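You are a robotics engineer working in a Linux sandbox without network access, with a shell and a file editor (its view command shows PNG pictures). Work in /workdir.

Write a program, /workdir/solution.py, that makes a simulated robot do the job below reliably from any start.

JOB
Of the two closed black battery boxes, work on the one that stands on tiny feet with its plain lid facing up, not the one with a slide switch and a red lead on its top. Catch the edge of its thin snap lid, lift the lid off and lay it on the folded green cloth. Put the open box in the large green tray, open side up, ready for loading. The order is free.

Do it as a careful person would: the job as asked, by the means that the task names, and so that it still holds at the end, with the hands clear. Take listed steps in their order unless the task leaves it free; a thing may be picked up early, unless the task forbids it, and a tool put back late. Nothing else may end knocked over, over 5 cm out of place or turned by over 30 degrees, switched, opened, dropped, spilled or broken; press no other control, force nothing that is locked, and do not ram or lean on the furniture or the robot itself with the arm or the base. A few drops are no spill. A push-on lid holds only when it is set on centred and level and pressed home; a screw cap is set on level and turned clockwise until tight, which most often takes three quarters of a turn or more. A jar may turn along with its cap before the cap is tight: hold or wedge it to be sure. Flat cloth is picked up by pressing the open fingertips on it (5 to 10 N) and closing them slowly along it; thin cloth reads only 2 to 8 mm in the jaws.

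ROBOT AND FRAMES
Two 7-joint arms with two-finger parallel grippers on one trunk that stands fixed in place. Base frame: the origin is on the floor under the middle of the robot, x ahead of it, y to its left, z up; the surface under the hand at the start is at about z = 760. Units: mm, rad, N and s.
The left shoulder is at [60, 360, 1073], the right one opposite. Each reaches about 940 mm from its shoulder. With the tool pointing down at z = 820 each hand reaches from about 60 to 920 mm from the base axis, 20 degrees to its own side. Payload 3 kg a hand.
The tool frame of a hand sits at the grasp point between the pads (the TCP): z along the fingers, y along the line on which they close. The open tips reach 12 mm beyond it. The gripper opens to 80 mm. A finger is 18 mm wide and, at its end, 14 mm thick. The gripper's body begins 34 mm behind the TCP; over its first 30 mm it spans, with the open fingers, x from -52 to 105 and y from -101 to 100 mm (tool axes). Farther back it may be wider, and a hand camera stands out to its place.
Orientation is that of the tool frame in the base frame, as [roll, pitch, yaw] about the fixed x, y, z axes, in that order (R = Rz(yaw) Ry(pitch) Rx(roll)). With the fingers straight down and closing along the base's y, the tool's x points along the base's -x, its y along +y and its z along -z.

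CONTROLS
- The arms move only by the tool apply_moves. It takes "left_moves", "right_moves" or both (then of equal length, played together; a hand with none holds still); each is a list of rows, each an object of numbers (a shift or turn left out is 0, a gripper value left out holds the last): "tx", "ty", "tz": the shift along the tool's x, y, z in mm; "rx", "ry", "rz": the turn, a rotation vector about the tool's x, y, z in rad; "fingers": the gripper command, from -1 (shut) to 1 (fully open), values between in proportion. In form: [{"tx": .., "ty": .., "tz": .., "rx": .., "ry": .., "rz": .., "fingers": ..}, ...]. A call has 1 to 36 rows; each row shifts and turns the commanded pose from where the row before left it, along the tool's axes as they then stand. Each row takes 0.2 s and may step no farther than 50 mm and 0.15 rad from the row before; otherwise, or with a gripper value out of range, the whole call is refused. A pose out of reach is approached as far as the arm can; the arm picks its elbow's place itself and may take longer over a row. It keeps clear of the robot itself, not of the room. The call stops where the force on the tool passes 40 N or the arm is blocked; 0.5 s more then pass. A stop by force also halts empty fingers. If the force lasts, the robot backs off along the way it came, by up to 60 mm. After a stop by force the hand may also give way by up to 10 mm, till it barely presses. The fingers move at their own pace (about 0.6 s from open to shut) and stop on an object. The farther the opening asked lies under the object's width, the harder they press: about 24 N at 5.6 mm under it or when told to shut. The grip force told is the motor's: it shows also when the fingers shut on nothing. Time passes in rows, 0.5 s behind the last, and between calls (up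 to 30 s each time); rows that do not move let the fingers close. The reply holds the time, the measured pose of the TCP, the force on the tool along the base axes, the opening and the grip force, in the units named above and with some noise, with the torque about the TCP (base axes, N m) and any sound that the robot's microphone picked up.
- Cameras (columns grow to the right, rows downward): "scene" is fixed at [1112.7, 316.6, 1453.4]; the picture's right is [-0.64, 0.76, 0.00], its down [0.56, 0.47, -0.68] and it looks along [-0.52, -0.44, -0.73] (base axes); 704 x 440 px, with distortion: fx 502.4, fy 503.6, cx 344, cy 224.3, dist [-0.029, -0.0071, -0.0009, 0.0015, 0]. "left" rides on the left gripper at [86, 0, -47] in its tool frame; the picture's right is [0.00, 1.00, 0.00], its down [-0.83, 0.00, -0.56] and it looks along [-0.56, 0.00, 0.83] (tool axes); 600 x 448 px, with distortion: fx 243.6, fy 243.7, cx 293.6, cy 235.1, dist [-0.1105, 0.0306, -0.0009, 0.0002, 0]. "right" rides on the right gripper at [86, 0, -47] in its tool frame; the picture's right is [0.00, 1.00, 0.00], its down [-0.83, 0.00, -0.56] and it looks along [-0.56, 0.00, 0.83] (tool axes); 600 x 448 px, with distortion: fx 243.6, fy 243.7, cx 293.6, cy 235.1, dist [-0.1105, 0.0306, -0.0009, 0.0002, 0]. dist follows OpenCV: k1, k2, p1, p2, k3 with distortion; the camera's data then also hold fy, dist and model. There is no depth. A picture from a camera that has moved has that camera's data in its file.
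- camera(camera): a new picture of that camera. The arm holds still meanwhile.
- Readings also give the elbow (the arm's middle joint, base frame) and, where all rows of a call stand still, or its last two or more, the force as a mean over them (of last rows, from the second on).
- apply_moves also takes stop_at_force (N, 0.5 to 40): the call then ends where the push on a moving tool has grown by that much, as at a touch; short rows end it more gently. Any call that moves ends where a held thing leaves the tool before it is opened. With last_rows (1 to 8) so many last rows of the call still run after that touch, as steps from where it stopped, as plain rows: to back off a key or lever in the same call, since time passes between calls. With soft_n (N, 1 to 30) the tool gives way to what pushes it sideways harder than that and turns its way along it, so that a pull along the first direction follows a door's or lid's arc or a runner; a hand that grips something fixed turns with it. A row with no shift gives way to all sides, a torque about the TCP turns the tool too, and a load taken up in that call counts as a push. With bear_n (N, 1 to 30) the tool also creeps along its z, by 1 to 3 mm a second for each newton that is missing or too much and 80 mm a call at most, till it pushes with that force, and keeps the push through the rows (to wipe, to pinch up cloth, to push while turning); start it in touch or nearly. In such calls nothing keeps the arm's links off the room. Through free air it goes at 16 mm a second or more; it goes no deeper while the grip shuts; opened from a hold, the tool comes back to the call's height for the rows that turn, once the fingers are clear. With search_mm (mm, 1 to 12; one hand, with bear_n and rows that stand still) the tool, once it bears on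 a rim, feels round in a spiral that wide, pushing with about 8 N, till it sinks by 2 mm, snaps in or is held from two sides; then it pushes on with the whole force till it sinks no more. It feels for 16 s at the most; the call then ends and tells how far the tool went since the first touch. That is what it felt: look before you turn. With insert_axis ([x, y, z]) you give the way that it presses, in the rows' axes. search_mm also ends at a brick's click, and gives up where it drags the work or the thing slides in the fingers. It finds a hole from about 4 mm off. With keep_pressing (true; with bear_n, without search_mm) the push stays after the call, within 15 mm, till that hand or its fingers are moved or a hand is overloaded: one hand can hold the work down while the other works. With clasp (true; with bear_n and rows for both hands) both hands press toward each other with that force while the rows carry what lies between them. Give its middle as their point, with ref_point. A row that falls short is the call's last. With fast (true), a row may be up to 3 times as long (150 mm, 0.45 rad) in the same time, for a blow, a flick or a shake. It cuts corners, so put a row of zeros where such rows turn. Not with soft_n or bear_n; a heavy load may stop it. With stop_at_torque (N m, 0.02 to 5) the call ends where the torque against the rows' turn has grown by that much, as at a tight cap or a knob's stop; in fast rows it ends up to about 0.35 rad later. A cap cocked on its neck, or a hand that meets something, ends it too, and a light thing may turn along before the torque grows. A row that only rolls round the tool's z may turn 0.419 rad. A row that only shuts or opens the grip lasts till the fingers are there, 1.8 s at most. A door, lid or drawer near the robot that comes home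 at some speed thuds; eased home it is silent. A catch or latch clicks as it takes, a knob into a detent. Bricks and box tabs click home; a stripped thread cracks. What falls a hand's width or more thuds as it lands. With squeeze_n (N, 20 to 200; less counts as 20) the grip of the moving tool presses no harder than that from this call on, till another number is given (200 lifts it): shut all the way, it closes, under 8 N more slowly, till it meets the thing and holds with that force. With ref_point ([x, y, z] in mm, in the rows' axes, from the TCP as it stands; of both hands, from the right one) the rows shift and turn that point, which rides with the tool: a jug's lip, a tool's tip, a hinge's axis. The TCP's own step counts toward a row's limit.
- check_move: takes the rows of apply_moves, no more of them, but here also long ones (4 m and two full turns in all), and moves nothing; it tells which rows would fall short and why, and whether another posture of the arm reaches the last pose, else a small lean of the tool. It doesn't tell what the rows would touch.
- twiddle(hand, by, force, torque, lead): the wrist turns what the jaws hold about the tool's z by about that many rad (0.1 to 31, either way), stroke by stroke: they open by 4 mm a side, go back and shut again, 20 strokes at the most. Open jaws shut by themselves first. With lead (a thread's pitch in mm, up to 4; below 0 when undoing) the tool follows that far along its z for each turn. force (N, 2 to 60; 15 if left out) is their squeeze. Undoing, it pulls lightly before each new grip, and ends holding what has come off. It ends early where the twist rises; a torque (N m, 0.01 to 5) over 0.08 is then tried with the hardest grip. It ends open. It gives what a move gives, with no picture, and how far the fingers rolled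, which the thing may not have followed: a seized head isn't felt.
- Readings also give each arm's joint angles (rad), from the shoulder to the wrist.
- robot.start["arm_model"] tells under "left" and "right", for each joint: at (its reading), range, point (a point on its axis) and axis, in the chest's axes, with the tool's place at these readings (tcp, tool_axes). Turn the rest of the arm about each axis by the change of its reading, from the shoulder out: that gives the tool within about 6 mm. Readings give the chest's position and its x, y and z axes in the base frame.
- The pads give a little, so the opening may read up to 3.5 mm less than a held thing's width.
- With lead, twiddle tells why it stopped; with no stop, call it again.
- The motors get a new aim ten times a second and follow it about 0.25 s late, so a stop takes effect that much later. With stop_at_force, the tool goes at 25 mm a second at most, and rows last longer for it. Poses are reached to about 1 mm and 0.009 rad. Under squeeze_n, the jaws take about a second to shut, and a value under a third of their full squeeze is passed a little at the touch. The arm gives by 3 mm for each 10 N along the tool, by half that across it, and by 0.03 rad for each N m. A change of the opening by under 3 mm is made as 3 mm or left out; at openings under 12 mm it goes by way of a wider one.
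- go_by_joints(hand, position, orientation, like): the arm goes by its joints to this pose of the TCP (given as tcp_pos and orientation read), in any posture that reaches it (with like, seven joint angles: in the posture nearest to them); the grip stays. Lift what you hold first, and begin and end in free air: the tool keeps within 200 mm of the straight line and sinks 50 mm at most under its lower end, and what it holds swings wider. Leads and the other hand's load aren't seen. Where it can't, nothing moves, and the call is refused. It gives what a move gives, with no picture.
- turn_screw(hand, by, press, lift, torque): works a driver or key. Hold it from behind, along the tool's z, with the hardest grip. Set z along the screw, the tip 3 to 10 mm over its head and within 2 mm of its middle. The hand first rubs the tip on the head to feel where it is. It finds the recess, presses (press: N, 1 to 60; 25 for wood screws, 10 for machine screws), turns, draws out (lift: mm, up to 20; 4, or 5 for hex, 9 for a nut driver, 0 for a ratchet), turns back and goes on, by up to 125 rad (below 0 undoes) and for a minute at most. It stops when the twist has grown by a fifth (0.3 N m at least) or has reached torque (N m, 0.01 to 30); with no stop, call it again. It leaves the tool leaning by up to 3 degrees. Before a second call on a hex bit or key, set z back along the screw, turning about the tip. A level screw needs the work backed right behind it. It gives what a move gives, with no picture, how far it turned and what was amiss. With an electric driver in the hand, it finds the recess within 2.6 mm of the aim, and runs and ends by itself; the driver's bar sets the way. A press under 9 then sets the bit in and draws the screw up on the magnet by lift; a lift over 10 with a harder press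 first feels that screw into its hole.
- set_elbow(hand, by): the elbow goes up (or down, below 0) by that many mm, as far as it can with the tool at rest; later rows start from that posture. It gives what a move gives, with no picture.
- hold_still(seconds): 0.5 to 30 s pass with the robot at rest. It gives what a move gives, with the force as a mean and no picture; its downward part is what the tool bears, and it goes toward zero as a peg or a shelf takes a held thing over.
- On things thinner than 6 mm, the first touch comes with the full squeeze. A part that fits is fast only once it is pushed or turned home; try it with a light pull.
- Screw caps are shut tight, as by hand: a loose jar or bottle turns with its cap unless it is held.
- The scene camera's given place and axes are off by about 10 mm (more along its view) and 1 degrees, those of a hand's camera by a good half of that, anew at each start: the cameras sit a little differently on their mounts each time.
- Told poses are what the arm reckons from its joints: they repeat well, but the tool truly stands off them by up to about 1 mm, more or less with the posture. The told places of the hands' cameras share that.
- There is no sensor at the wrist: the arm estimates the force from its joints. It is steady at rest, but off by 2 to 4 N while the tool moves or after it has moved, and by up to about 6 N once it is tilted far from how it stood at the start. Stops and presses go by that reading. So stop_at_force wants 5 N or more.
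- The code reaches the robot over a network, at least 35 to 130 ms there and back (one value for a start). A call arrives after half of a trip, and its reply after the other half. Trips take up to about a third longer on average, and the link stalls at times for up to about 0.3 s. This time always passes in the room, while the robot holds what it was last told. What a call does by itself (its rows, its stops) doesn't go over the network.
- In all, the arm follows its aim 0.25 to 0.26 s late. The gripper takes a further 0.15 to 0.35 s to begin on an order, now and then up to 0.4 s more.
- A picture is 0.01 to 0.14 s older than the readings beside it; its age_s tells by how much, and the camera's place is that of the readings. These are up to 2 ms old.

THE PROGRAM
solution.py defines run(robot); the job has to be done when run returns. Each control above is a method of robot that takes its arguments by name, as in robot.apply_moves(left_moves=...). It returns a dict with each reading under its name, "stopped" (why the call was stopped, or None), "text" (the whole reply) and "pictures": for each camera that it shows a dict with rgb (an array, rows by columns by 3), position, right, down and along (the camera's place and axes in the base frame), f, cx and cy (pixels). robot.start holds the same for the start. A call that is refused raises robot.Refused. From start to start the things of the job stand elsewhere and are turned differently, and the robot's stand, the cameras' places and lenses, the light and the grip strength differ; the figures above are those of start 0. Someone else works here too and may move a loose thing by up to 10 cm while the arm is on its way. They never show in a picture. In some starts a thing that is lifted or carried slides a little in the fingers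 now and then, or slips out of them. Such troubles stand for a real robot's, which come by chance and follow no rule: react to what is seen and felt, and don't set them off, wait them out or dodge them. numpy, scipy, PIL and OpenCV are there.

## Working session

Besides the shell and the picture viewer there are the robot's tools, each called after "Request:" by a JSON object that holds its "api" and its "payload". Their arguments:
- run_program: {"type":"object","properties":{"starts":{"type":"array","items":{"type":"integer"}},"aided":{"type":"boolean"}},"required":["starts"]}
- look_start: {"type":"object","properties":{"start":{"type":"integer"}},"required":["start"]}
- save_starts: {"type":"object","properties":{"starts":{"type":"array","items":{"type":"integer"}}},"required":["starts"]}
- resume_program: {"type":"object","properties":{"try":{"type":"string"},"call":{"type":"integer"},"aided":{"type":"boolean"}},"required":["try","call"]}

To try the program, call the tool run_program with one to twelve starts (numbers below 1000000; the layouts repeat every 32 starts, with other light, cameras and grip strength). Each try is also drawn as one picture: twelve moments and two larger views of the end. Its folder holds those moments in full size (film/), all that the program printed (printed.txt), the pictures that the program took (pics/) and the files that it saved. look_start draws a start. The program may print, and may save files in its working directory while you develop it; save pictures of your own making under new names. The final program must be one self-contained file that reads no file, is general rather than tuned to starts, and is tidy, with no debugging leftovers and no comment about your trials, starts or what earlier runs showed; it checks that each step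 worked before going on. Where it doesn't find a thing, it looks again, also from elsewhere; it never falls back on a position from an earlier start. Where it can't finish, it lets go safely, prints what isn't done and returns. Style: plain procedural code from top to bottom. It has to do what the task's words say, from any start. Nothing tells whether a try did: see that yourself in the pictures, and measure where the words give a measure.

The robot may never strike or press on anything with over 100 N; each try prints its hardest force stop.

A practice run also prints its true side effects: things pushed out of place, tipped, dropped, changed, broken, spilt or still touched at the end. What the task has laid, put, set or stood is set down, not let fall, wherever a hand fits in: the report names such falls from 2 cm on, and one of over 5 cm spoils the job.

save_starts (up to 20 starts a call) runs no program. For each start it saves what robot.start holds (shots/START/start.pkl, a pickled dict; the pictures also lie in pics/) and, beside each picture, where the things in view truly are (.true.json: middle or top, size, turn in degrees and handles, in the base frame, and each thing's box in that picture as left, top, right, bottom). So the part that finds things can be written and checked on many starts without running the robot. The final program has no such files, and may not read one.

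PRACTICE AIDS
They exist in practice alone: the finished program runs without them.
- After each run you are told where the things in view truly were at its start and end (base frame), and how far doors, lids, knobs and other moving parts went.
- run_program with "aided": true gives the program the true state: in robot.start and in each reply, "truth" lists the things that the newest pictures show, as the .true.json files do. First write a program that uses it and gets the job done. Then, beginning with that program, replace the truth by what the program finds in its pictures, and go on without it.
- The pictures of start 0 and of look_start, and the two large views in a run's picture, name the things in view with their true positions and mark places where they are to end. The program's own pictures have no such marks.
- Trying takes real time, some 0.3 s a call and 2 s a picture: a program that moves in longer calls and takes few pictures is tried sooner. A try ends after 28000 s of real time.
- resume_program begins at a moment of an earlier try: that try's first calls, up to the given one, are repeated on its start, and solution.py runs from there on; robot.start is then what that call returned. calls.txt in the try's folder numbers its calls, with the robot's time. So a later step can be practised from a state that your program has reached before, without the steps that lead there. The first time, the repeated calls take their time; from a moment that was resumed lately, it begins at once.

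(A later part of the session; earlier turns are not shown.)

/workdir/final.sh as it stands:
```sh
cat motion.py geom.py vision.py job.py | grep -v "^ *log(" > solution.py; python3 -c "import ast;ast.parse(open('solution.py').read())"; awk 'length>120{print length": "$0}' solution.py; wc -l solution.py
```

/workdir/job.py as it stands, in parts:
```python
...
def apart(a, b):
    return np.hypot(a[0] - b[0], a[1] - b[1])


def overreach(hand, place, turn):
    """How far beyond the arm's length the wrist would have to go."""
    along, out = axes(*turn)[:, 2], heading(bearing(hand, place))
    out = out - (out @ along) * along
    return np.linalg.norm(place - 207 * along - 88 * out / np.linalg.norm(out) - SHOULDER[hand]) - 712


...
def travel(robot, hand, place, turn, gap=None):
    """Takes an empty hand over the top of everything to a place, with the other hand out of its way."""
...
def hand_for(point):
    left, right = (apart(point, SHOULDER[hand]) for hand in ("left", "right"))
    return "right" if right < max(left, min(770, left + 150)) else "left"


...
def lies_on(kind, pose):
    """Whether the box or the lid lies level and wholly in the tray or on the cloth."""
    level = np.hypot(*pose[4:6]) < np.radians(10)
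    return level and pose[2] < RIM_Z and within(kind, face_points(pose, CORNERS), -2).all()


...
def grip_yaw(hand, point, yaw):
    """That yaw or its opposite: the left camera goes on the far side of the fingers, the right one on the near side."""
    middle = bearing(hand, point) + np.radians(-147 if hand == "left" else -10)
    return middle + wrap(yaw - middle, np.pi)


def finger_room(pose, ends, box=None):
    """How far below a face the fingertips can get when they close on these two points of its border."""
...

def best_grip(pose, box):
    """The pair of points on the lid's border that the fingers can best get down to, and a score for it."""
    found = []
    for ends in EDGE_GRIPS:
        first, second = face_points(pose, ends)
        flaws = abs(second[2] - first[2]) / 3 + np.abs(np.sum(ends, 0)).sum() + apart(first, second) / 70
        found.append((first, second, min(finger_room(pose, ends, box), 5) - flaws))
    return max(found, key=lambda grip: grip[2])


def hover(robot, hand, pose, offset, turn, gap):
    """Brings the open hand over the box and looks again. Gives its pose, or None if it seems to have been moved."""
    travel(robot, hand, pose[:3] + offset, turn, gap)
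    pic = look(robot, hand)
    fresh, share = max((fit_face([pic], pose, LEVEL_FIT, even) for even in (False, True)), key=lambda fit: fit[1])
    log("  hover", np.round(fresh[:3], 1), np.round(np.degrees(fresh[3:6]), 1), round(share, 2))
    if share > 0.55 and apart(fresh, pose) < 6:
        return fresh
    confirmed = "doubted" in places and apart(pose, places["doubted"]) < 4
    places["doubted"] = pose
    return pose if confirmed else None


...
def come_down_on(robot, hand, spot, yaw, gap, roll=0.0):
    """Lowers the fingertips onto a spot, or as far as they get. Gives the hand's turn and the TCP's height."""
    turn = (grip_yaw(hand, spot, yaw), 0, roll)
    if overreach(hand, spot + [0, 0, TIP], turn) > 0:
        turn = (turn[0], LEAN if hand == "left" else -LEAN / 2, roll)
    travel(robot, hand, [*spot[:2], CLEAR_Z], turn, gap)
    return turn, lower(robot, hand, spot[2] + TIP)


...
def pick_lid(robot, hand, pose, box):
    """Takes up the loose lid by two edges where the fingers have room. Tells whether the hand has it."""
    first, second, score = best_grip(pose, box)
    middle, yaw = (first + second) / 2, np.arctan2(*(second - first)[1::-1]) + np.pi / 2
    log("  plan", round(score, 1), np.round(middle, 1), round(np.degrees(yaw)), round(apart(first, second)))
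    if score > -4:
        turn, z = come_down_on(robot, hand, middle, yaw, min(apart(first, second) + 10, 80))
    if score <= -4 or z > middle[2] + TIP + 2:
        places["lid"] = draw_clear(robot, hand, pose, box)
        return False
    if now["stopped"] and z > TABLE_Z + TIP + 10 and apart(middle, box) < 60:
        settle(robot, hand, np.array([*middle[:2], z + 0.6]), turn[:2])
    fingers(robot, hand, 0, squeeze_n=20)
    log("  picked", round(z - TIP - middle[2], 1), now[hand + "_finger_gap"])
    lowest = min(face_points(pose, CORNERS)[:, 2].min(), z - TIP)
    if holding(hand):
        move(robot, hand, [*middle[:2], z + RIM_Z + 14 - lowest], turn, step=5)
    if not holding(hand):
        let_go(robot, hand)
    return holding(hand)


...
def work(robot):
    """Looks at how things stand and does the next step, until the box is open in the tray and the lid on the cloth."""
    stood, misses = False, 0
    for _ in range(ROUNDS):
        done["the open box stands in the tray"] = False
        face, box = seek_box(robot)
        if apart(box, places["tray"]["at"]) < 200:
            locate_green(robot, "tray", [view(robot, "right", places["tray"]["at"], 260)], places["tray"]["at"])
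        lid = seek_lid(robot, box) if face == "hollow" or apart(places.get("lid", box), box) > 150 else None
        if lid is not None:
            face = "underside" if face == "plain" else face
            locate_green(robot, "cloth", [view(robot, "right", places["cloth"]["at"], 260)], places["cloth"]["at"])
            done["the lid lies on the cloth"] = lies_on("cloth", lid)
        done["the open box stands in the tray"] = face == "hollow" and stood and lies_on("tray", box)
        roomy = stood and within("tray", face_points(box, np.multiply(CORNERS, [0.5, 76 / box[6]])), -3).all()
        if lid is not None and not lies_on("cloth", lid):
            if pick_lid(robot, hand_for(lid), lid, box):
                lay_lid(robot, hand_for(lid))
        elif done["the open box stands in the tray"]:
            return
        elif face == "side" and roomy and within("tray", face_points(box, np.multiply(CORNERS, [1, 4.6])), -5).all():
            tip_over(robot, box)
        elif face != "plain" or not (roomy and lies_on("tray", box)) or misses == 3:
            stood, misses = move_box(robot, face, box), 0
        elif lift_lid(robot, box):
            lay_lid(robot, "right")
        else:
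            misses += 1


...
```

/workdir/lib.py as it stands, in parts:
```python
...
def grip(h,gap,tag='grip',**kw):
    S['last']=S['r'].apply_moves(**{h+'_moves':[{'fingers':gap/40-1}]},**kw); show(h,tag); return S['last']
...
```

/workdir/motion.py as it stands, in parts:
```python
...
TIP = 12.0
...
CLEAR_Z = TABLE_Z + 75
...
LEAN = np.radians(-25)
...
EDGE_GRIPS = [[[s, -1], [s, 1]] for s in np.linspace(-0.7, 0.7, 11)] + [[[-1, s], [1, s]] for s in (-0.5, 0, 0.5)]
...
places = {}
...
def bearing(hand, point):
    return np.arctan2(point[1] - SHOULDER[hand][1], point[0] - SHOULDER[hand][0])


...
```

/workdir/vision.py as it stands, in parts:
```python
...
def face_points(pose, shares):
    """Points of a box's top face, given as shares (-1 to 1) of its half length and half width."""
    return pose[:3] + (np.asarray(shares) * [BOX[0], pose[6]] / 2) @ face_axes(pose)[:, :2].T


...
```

```bash
cd /workdir && cat geom.py vision.py; ls runs | tail -20
```

```text
# Camera geometry

def camera_pose(pic, fix=None):
    """Place and axes of the camera that took pic, with its mount's error taken out."""
    fix = mount.get(pic["hand"], np.zeros(6)) if fix is None else fix
    frame = np.column_stack([pic["right"], pic["down"], pic["along"]])
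    return pic["position"] + frame @ fix[:3], frame @ Rotation.from_rotvec(fix[3:6]).as_matrix()


def project(pic, points):
    """Pixels (column, row) of points in the base frame."""
    place, frame = camera_pose(pic)
    local = (np.asarray(points, float) - place) @ frame
    depth = np.maximum(local[..., 2], 1.0)
    x, y = local[..., 0] / depth, local[..., 1] / depth
    k1, k2, p1, p2, k3 = pic["dist"]
    r2 = np.minimum(x * x + y * y, 4.0)
    gain = 1 + r2 * (k1 + r2 * (k2 + r2 * k3))
    column = (x * gain + 2 * p1 * x * y + p2 * (r2 + 2 * x * x)) * pic["f"] + pic["cx"]
    row = (y * gain + 2 * p2 * x * y + p1 * (r2 + 2 * y * y)) * pic["fy"] + pic["cy"]
    return np.stack([column, row], -1)


def on_plane(pic, points, z, fix=None):
    """Where the rays that were aimed at points meet the level z, given the mount's error fix."""
    place, frame = camera_pose(pic)
    true_place, true_frame = camera_pose(pic, fix)
    rays = (points - place) @ frame @ true_frame.T
    return true_place + rays * ((z - true_place[2]) / rays[..., 2:])


def grid(centre, z, half, pitch):
    """Points of a level square about centre: rows run along x, columns along y."""
    ticks = np.arange(-half, half + pitch / 2, pitch)
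    x, y = np.meshgrid(centre[0] + ticks, centre[1] + ticks, indexing="ij")
    return np.dstack([x, y, np.full_like(x, z)])


def sample(pic, image, points):
    """Values of image at points, and which of them are in sight."""
    pixels = project(pic, points).astype(np.float32)
    column, row = pixels[..., 0], pixels[..., 1]
    seen = (column > 1) & (column < image.shape[1] - 2) & (row > 1) & (row < FINGER_ROW)
    return cv2.remap(image, column, row, cv2.INTER_LINEAR), seen


def table_matches(first, second, centre, reach):
    """Pairs of points at which two pictures show the same patch of the table top."""
    points, size = grid(centre, TABLE_Z, 260, 1.0), 14
    a, seen_a = sample(first, np.log(first["rgb"].mean(2, dtype=np.float32) + 8), points)
    b, seen_b = sample(second, np.log(second["rgb"].mean(2, dtype=np.float32) + 8), points)
    a, b = (cv2.GaussianBlur(v, (0, 0), 0.8) - cv2.GaussianBlur(v, (0, 0), 5) for v in (a, b))
    wide, pairs = size + reach, []
    for i in range(wide, len(points) - wide, 16):
        for j in range(wide, len(points) - wide, 16):
            patch, area = (np.s_[i - half:i + half + 1, j - half:j + half + 1] for half in (size, wide))
            if not (seen_a[patch].all() and seen_b[area].all()):
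                continue
            fit = cv2.matchTemplate(b[area], a[patch], cv2.TM_CCOEFF_NORMED)
            u, v = np.unravel_index(fit.argmax(), fit.shape)
            if fit[u, v] < 0.65 or min(u, v) == 0 or max(u, v) == 2 * reach:
                continue
            peak = fit[u - 1:u + 2, v - 1:v + 2]
            slope = np.array([peak[2, 1] - peak[0, 1], peak[1, 2] - peak[1, 0]]) / 2
            twist = (peak[0, 0] + peak[2, 2] - peak[0, 2] - peak[2, 0]) / 4
            bend = -np.array([[peak[:, 1] @ [1, -2, 1], twist], [twist, peak[1] @ [1, -2, 1]]])
            if np.linalg.eigvalsh(bend)[0] > 0.03:
                shift = np.array([u, v]) - reach + np.linalg.solve(bend, slope)
                pairs.append([points[i, j], points[i, j] + [*shift, 0]])
    return np.array(pairs).reshape(-1, 2, 3)


def calibrate(pics, centre):
    """Finds the mount error that makes several views of the table agree; gives the count of agreeing patches."""
    hand = pics[0]["hand"]
    mount[hand] = np.zeros(6)
    for reach in (22, 6):
        sets = [(a, b, table_matches(a, b, centre, reach)) for i, a in enumerate(pics) for b in pics[:i]]

        def gaps(fix):
            return np.concatenate([on_plane(a, pairs[:, 0], TABLE_Z, fix) - on_plane(b, pairs[:, 1], TABLE_Z, fix)
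                                   for a, b, pairs in sets])[:, :2]

        fix = mount[hand]
        for scale in (12.0, 6.0, 3.0, 1.5, 0.7, 0.5, 0.5):
            weight = 1 / (1 + (gaps(fix) ** 2).sum(1, keepdims=True) / scale ** 2)
            fix = least_squares(lambda f: np.append(gaps(f) * weight, f / MOUNT_SPREAD), fix, x_scale=MOUNT_SPREAD).x
        mount[hand] = fix
    return int((np.hypot(*gaps(fix).T) < 1.0).sum())


# Finding things in pictures

def ramp(value, low, high):
    return np.clip((value - low) / (high - low), 0, 1)


def channels(pic):
    """Logarithms of red, green and blue, with the camera's colour cast taken out."""
    return cv2.split(np.log(cv2.GaussianBlur(pic["rgb"].astype(np.float32), (0, 0), 0.7) + 4) - cast[pic["hand"]])


def colour_cast(pics):
    """How far the reddest fifth of the pictures, the table's wood, is off its usual colour."""
    pixels = np.log(np.float32([pic["rgb"][:FINGER_ROW] for pic in pics]) + 4).reshape(-1, 3)
    tints = pixels - pixels[:, 1:2]
    return np.float32(np.clip(np.median(tints[tints[:, 0] > np.percentile(tints[:, 0], 80)], 0) - WOOD_TINT, -0.2, 0.2))


def paleness(pic):
    """Low on black plastic, high on all that is lighter or more coloured."""
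    red, green, blue = channels(pic)
    return 2 * np.maximum(red, green) - blue


def greenness(pic, kind):
    """+1 where the picture has the green of the tray or the cloth, -1 where it has not, 0 on black."""
    red, green, blue = channels(pic)
    over_red, over_blue = green - red, green - blue
    pure = ramp(over_red - 0.7 * over_blue, 0.0, 0.06) * ramp(over_red, 0.25, 0.33)
    match = ramp(over_red, -0.03, 0.04) * ramp(over_red + over_blue, 0.2, 0.3) * (pure if kind == "cloth" else 1 - pure)
    black = ramp(over_red, -0.28, -0.2) * ramp(over_red + over_blue, 0.3, 0.2) * ramp(green, 4.3, 4.0)
    return (2 * match - 1) * (1 - black)


def turned(top, yaw):
    """A square top view, turned so that its rows run along yaw."""
    middle = (len(top) - 1) / 2
    return cv2.warpAffine(top, cv2.getRotationMatrix2D((middle, middle), -np.degrees(yaw), 1), top.shape)


def turned_place(centre, yaw, cell, count, pitch):
    along, across = (np.array(cell) - (count - 1) / 2) * pitch
    return (along * heading(yaw) + across * heading(yaw + np.pi / 2))[:2] + centre[:2]


def window(top, length, width, pitch):
    size = (2 * round(width / pitch / 2) + 1, 2 * round(length / pitch / 2) + 1)
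    return cv2.blur(top, size, borderType=cv2.BORDER_CONSTANT)


def find_green(pics, kind, near, half=330.0):
    """Best place for the tray or the cloth: middle, yaw and the share of its top that shows its green."""
    (length, width, z), pitch = GREEN_SIZE[kind], 3.0
    views = [sample(pic, greenness(pic, kind), grid(near, z, half, pitch)) for pic in pics]
    top = np.float32(sum(v * seen for v, seen in views) / np.maximum(sum(seen for _, seen in views), 1))
    best = {"share": -1.0}
    for yaw in np.radians(np.arange(0, 180, 2)):
        score = window(turned(top, yaw), length, width, pitch)
        if score.max() > best["share"]:
            cell = np.unravel_index(score.argmax(), score.shape)
            best = {"share": float(score.max()), "yaw": yaw, "at": turned_place(near, yaw, cell, len(top), pitch)}
    return best


def dark_rectangles(pic, near, z, half):
    """Poses of level, evenly dark rectangles of the box's size, the clearest first."""
    (length, width), pitch = BOX[:2], 1.5
    top, seen = sample(pic, paleness(pic), grid(near, z, half, pitch))
    found = []
    for yaw in np.radians(np.arange(0, 180, 5)):
        view, whole = turned(top, yaw), window(turned(np.float32(seen), yaw), length + 6, width + 6, pitch) > 0.99
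        inside = window(view, length - 8, width - 8, pitch)
        spread = np.sqrt(np.maximum(window(view * view, length - 8, width - 8, pitch) - inside ** 2, 0))
        flank, end = window(view, length - 8, 4, pitch), window(view, 4, width - 8, pitch)
        sides = [np.roll(strip, round(way * (reach / 2 + 4) / pitch), axis) - inside
                 for strip, reach, axis in ((flank, width, 1), (end, length, 0)) for way in (-1, 1)]
        score = (0.5 * np.min(sides, 0) + 0.5 * np.mean(sides, 0) - spread) * whole
        for cell in np.argwhere((score > 0.15) & (score == cv2.dilate(score, np.ones((15, 15))))):
            x, y = turned_place(near, yaw, cell, len(top), pitch)
            found.append((score[tuple(cell)], np.array([x, y, z, yaw, 0, 0, width])))
    poses = []
    for _, pose in sorted(found, key=lambda item: -item[0]):
        if all(np.hypot(*(pose - other)[:2]) > 22 for other in poses):
            poses.append(pose)
    return poses[:6]


def face_axes(pose):
    return Rotation.from_euler("ZYX", pose[3:6]).as_matrix()


def face_points(pose, shares):
    """Points of a box's top face, given as shares (-1 to 1) of its half length and half width."""
    return pose[:3] + (np.asarray(shares) * [BOX[0], pose[6]] / 2) @ face_axes(pose)[:, :2].T


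def face_edges(pic, pose, reach, even):
    """Points on the face's border, the outward directions there, and the edges that the picture has along them."""
    flanks, ends = np.linspace(-0.85, 0.85, 22), np.linspace(-0.75, 0.75, 10)
    shares = np.array([[s, way] for way in (-1, 1) for s in flanks] + [[way, s] for way in (-1, 1) for s in ends])
    pixels = project(pic, face_points(pose, shares))
    along = project(pic, face_points(pose, shares + 0.05 * (np.abs(shares) < 1))) - pixels
    out = along[:, ::-1] * [1, -1] / np.linalg.norm(along, axis=1, keepdims=True)
    out *= np.sign((out * (pixels - pixels.mean(0))).sum(1, keepdims=True))
    steps = np.arange(-reach - 1, reach + 1.1, 0.5)
    rays = np.float32(pixels[:, None] + steps[:, None] * out[:, None])
    profile = cv2.remap(pic["pale"], rays[..., 0], rays[..., 1], cv2.INTER_LINEAR, borderMode=cv2.BORDER_REPLICATE)
    profile -= np.percentile(profile[:, 0], 50 if even else 70)
    profile = np.minimum(np.abs(profile) if even else profile, 0.75)
    rise = profile[:, 4:] - profile[:, :-4]
    pick = (rise * (1 - 0.3 * np.abs(steps[2:-2]) / reach)).argmax(1)
    seen = (pixels > 3).all(1) & (pixels < [pic["pale"].shape[1] - 3, FINGER_ROW]).all(1)
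    clear = rise[np.arange(len(pick)), pick] > 0.2
    return shares[seen], out[seen], (pixels + steps[2:-2][pick, None] * out)[seen], clear[seen]


def fit_face(pics, guess, spread, even=False):
    """Fits the top face of the box or the lid to the pictures. Gives its pose and the share of its border seen.

    The border is where it gets paler; on a face taken to be of even tone, also where it gets darker.
    """
    start, spread = np.append(guess, 0.5), np.append(spread, [0.1, 0.3])
    pose = start
    for reach in (12, 10, 8, 6, 4, 4):
        found = [face_edges(pic, pose, reach, even) for pic in pics]
        clear = np.concatenate([edges[3] for edges in found])
        if clear.sum() < 15:
            return guess, 0.0

        def offsets(p):
            return np.concatenate([((project(pic, face_points(p, shares)) - edge) * out).sum(1) - p[7]
                                   for pic, (shares, out, edge, _) in zip(pics, found)])

        for scale in (reach / 2, reach / 4):
            weight = clear / (1 + (offsets(pose) / scale) ** 2)
            pose = least_squares(lambda p: np.append(offsets(p) * weight, 2 * (p - start) / spread),
                                 pose, x_scale=spread).x
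    return pose[:7], float(np.mean(clear & (np.abs(offsets(pose)) < 1.5)))


def face_marks(pic, pose):
    """How much the face shows of red, of any pattern, of a pale switch at one end and of the tray's tint."""
    points = face_points(pose, np.dstack(np.meshgrid(np.linspace(-0.85, 0.85, 84), np.linspace(-0.75, 0.75, 35))))
    red, green, blue = (sample(pic, channel, points)[0] for channel in channels(pic))
    smooth = cv2.GaussianBlur(green, (0, 0), 1.2)
    switch = max(np.percentile(end[5:-5], 92) - np.median(end) for end in (smooth[:, :16], smooth[:, -16:]))
    pattern = (smooth - cv2.GaussianBlur(green, (0, 0), 7)).std()
    return np.percentile(red - green, 98) - np.median(red - green), pattern, switch, np.median(green - blue)
073_start164
073_start165
073_start166
073_start167
073_start168
073_start171
073_start172
073_start173
073_start180
074_start171
075_start171
076_start171
077_start171
078_start171
079_start171
080_start158
081_start158
082_start158
083_start171
084_start171
```

```bash
cd /workdir && cat lg.sh; ls runs/084_start171 runs/084_start171/film; head -120 runs/084_start171/printed.txt | cut -c1-200
```

```text
#!/bin/bash
# ./lg.sh RUNDIR FROMCALL NLINES : compact log
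sed -n "/^$2 /,\$p" runs/$1/log.txt | grep -vE '^[0-9]+ [lr] \S*(travel|settle) ' | sed -E 's/the force on the tool changed by as much as/TOUCH/; s/, /,/g; s/seek_(box|lid)\/sightings\///; s/^([0-9]+ [lr] \S+) [0-9.]+ /\1 /; s/ +/ /g; s/PIC [0-9]+ //; s/\(.box lid.,/(lid/; s/\(.box.,/(box/' | awk '!/ inspect /||(n++%2==0)' | cut -c1-150 | head -${3:-60}
runs/084_start171:
calls.txt
film
film.png
log.txt
pics
printed.txt
rec000.pkl
rec001.pkl
rec002.pkl
rec003.pkl
rec004.pkl
rec005.pkl
rec006.pkl
rec007.pkl
rec008.pkl
rec009.pkl
rec010.pkl
rec011.pkl
rec012.pkl
rec013.pkl
rec014.pkl
rec015.pkl
rec016.pkl
rec017.pkl
rec018.pkl
rec019.pkl
rec020.pkl
rec021.pkl
rec022.pkl
rec023.pkl
rec024.pkl
rec025.pkl
rec026.pkl
rec027.pkl
rec028.pkl
rec029.pkl
rec030.pkl
rec031.pkl
rec032.pkl
rec033.pkl
rec034.pkl
rec035.pkl
rec036.pkl
rec037.pkl
rec038.pkl
rec039.pkl
rec040.pkl
rec041.pkl
rec042.pkl
rec043.pkl
rec044.pkl
rec045.pkl
rec046.pkl
rec047.pkl
rec048.pkl
rec049.pkl
rec050.pkl
rec051.pkl
rec052.pkl
rec053.pkl
rec054.pkl
rec055.pkl
rec056.pkl
rec057.pkl
rec058.pkl
rec059.pkl
rec060.pkl
rec061.pkl
rec062.pkl
rec063.pkl
rec064.pkl
rec065.pkl
rec066.pkl
rec067.pkl
rec068.pkl
rec069.pkl
rec070.pkl
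rec071.pkl
rec072.pkl
rec073.pkl
rec074.pkl
rec075.pkl
rec076.pkl
rec077.pkl
rec078.pkl
rec079.pkl
rec080.pkl
rec081.pkl
rec082.pkl
rec083.pkl
rec084.pkl
rec085.pkl
rec086.pkl
rec087.pkl
rec088.pkl
rec089.pkl
rec090.pkl
rec091.pkl
rec092.pkl
rec093.pkl
rec094.pkl
rec095.pkl
rec096.pkl
rec097.pkl
rec098.pkl
rec099.pkl
rec100.pkl
rec101.pkl
rec102.pkl
rec103.pkl
rec104.pkl
rec105.pkl
rec106.pkl
rec107.pkl
rec108.pkl
rec109.pkl
rec110.pkl
rec111.pkl
rec112.pkl
rec113.pkl
rec114.pkl
rec115.pkl
rec116.pkl
rec117.pkl
rec118.pkl
rec119.pkl
rec120.pkl
rec121.pkl
rec122.pkl
rec123.pkl
rec124.pkl
rec125.pkl
rec126.pkl
rec127.pkl
rec128.pkl
rec129.pkl
rec130.pkl
rec131.pkl
rec132.pkl
rec133.pkl
rec134.pkl
rec135.pkl
rec136.pkl
rec137.pkl
rec138.pkl
rec139.pkl
rec140.pkl
rec141.pkl
rec142.pkl
rec143.pkl
rec144.pkl
rec145.pkl
rec146.pkl
rec147.pkl
rec148.pkl
rec149.pkl
rec150.pkl
rec151.pkl
rec152.pkl
rec153.pkl
rec154.pkl
rec155.pkl
rec156.pkl
rec157.pkl
rec158.pkl
rec159.pkl
rec160.pkl
rec161.pkl
rec162.pkl
rec163.pkl
rec164.pkl
rec165.pkl
rec166.pkl
rec167.pkl
rec168.pkl
rec169.pkl
rec170.pkl
rec171.pkl
rec172.pkl
rec173.pkl
rec174.pkl
rec175.pkl
rec176.pkl
rec177.pkl
rec178.pkl
rec179.pkl
rec180.pkl
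rec181.pkl
rec182.pkl
solution.py

runs/084_start171/film:
00_52s.png
01_83s.png
02_124s.png
03_161s.png
04_225s.png
05_286s.png
06_401s.png
07_499s.png
08_686s.png
09_847s.png
10_1102s.png
11_1204s.png
NOT done: the lid lies on the cloth
Done: the open box stands in the tray
```

```bash
cd /workdir && cat dbg.py; cat > t_reach.py <<'E'
exec(open('motion.py').read()); exec(open('geom.py').read()); exec(open('vision.py').read()); exec(open('job.py').read())
for spot in ([918,120,775],[880,60,765],[950,150,765]):
    spot=np.array(spot,float)
    b=bearing('left',spot)
    for dy in (0,30,60,90):
        yaw=b+np.pi+np.radians(dy)
        print(spot,dy,[round(overreach('left',spot+[0,0,TIP],(yaw,np.radians(p),0))) for p in (0,-25,-35,-45)])
E
python3 t_reach.py
```

```text
import pickle as _pk
_run = run
np.set_printoptions(precision=1, suppress=True, linewidth=300)
_recs = []
def log(*a):
    open('log.txt', 'a').write(' '.join(str(x) for x in a) + '\n')
class _Spy:
    def __init__(s, r):
        s.r = r; s.start = r.start; s.Refused = r.Refused; s.n = 0
    def __getattr__(s, name):
        def f(**kw):
            out = getattr(s.r, name)(**kw)
            if name != 'check_move': s.n += 1
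            import sys
            fr = sys._getframe(1); who = []
            while fr and fr.f_code.co_name != 'run':
                if fr.f_code.co_name not in ('play', 'move'): who.append(fr.f_code.co_name)
                fr = fr.f_back
            who = '/'.join(who[::-1]).replace('work/', '').replace('/look', '').replace('/view', '')
            if name == 'camera':
                c = kw['camera']; p = out['pictures'][c]
                k = len(_recs)
                tr = [t for t in out.get('truth', []) if any(w in t['name'] for w in ('footed', 'cloth', 'kit tray', 'flat battery box', 'lead'))]
                _recs.append(dict(call=s.n, cam=c, who=who, truth=tr, mount=dict(mount), places=dict(places), pic={a: b for a, b in p.items() if a != 'rgb'}, jpg=cv2.imencode('.png', p['rgb'])[1],
                                  read={a: b for a, b in out.items() if a not in ('pictures', 'truth', 'text')}))
                _pk.dump(_recs[-1], open(f'rec{k:03d}.pkl', 'wb'))
                log(s.n, 'PIC', k, c[0], who, *[(t['name'][15:], [int(v) for v in t['centre']], int(t['yaw']), t['tilt']) for t in tr if 'footed battery' in t['name'] and 'yaw' in t])
            elif name == 'apply_moves':
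                h = 'left' if 'left_moves' in kw else 'right'
                log(s.n, h[0], who, out['clock'], out[h + '_tcp_pos'], out[h + '_orientation'], out[h + '_force'], 'g', out[h + '_finger_gap'], out[h + '_gripper_force'],
                    (out['stopped'] or '').split('):')[-1][:45], *[l for l in out['text'].split('\n') if l.startswith('heard')])
            return out
        return f
def run(robot):
    import builtins
    globals()['print'] = lambda *a: (builtins.print(*a), log('PRINT', *a))
    _run(_Spy(robot))
[918. 120. 775.] 0 [95, 24, 8, 0]
[918. 120. 775.] 30 [95, 34, 18, 9]
[918. 120. 775.] 60 [95, 61, 53, 49]
[918. 120. 775.] 90 [95, 102, 108, 116]
[880.  60. 765.] 0 [78, 9, -7, -14]
[880.  60. 765.] 30 [78, 18, 3, -5]
[880.  60. 765.] 60 [78, 45, 38, 34]
[880.  60. 765.] 90 [78, 85, 92, 101]
[950. 150. 765.] 0 [119, 49, 33, 25]
[950. 150. 765.] 30 [119, 58, 43, 34]
[950. 150. 765.] 60 [119, 86, 78, 74]
[950. 150. 765.] 90 [119, 126, 132, 141]
```

```bash
cd /workdir && cp job.py bak/job_v13a.py && cp motion.py bak/motion_v13.py && python3 - <<'E'
s=open('job.py').read()
old=s[s.index('def best_grip(pose, box):'):s.index('def hover(')]
new='''def down_turn(hand, spot, yaw, roll=0.0):
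    """The turn at which the fingertips come down on a spot: upright, or leaning outward if the spot is far."""
    turn = (grip_yaw(hand, spot, yaw), 0, roll)
    if overreach(hand, spot + [0, 0, TIP], turn) > 0:
        turn = (turn[0], LEAN if hand == "left" else -LEAN / 2, roll)
    return turn


def lid_grips(hand, pose, box):
    """The grips on the lid's border that are within reach, as (score, middle, yaw, width), the roomiest first."""
    grips = []
    for ends in EDGE_GRIPS:
        first, second = face_points(pose, ends)
        middle, yaw = (first + second) / 2, np.arctan2(*(second - first)[1::-1]) + np.pi / 2
        flaws = abs(second[2] - first[2]) / 3 + np.abs(np.sum(ends, 0)).sum() + apart(first, second) / 70
        if overreach(hand, middle + [0, 0, TIP], down_turn(hand, middle, yaw)) < 5:
            grips.append((min(finger_room(pose, ends, box), 5) - flaws, middle, yaw, apart(first, second)))
    return sorted(grips, key=lambda grip: -grip[0])


'''
s=s.replace(old,new)
old='''    turn = (grip_yaw(hand, spot, yaw), 0, roll)
    if overreach(hand, spot + [0, 0, TIP], turn) > 0:
        turn = (turn[0], LEAN if hand == "left" else -LEAN / 2, roll)
    travel(robot, hand, [*spot[:2], CLEAR_Z], turn, gap)
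'''
new='''    turn = down_turn(hand, spot, yaw, roll)
    travel(robot, hand, [*spot[:2], CLEAR_Z], turn, gap)
'''
assert s.count(old)==1
s=s.replace(old,new)
old='''    first, second, score = best_grip(pose, box)
    middle, yaw = (first + second) / 2, np.arctan2(*(second - first)[1::-1]) + np.pi / 2
    log("  plan", round(score, 1), np.round(middle, 1), round(np.degrees(yaw)), round(apart(first, second)))
    if score > -4:
        turn, z = come_down_on(robot, hand, middle, yaw, min(apart(first, second) + 10, 80))
'''
new='''    score, middle, yaw, width = lid_grips(hand, pose, box)[0]
    log("  plan", round(score, 1), np.round(middle, 1), round(np.degrees(yaw)), round(width))
    if score > -4:
        turn, z = come_down_on(robot, hand, middle, yaw, min(width + 10, 80))
'''
assert s.count(old)==1
s=s.replace(old,new)
old='''        if lid is not None and not lies_on("cloth", lid):
'''
new='''        if lid is not None and not lies_on("cloth", lid) and lid_grips(hand_for(lid), lid, box):
'''
assert s.count(old)==1
s=s.replace(old,new)
open('job.py','w').write(s)
E
grep -n best_grip *.py | grep -v solution; cat > t_reach.py <<'E'
def log(*a): pass
exec(open('motion.py').read()); exec(open('geom.py').read()); exec(open('vision.py').read()); exec(open('job.py').read())
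places.update(tray=dict(at=np.array([640,-130.]),yaw=0.3),cloth=dict(at=np.array([620,-350.]),yaw=0.2))
box=np.array([600,-140,780,0.3,0,0,32.])
for x in range(500,960,50):
    print(x,[min(len(lid_grips(hand_for([x,y]),np.array([x,y,763,a,0,0,32.]),box)) for a in np.radians([0,30,60,90,120,150])) for y in range(-550,400,75)])
E
python3 t_reach.py
```

```text
t_draw.py:19:        if best_grip(l,b)[2]>-4: break
500 [14, 14, 14, 14, 14, 14, 14, 14, 14, 14, 14, 14, 14]
550 [14, 14, 14, 14, 14, 14, 14, 14, 14, 14, 14, 14, 14]
600 [14, 14, 14, 14, 14, 14, 14, 14, 14, 14, 14, 14, 14]
650 [14, 14, 14, 14, 14, 14, 14, 14, 14, 14, 14, 14, 14]
700 [14, 14, 14, 14, 14, 14, 14, 14, 14, 14, 14, 14, 14]
750 [14, 14, 14, 14, 14, 14, 14, 14, 14, 14, 14, 14, 14]
800 [14, 14, 14, 14, 14, 14, 14, 3, 3, 14, 14, 14, 14]
850 [3, 14, 14, 14, 3, 3, 2, 0, 3, 3, 3, 8, 10]
900 [0, 0, 0, 0, 0, 0, 0, 0, 0, 0, 3, 3, 3]
950 [0, 0, 0, 0, 0, 0, 0, 0, 0, 0, 0, 0, 0]
```

```bash
cd /workdir && bash final.sh && cp solution.py bak/final_v13.py && cp job.py bak/job_v13.py && grep -n "log(" solution.py; python3 -m pyflakes solution.py 2>/dev/null
```

```text
1070 solution.py
196:    a, seen_a = sample(first, np.log(first["rgb"].mean(2, dtype=np.float32) + 8), points)
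197:    b, seen_b = sample(second, np.log(second["rgb"].mean(2, dtype=np.float32) + 8), points)
246:    return cv2.split(np.log(cv2.GaussianBlur(pic["rgb"].astype(np.float32), (0, 0), 0.7) + 4) - cast[pic["hand"]])
251:    pixels = np.log(np.float32([pic["rgb"][:FINGER_ROW] for pic in pics]) + 4).reshape(-1, 3)
901:        unlike[way] = np.abs(np.log(np.maximum(marks[1:3], 0.01) / [0.08, 0.3])).sum()
```

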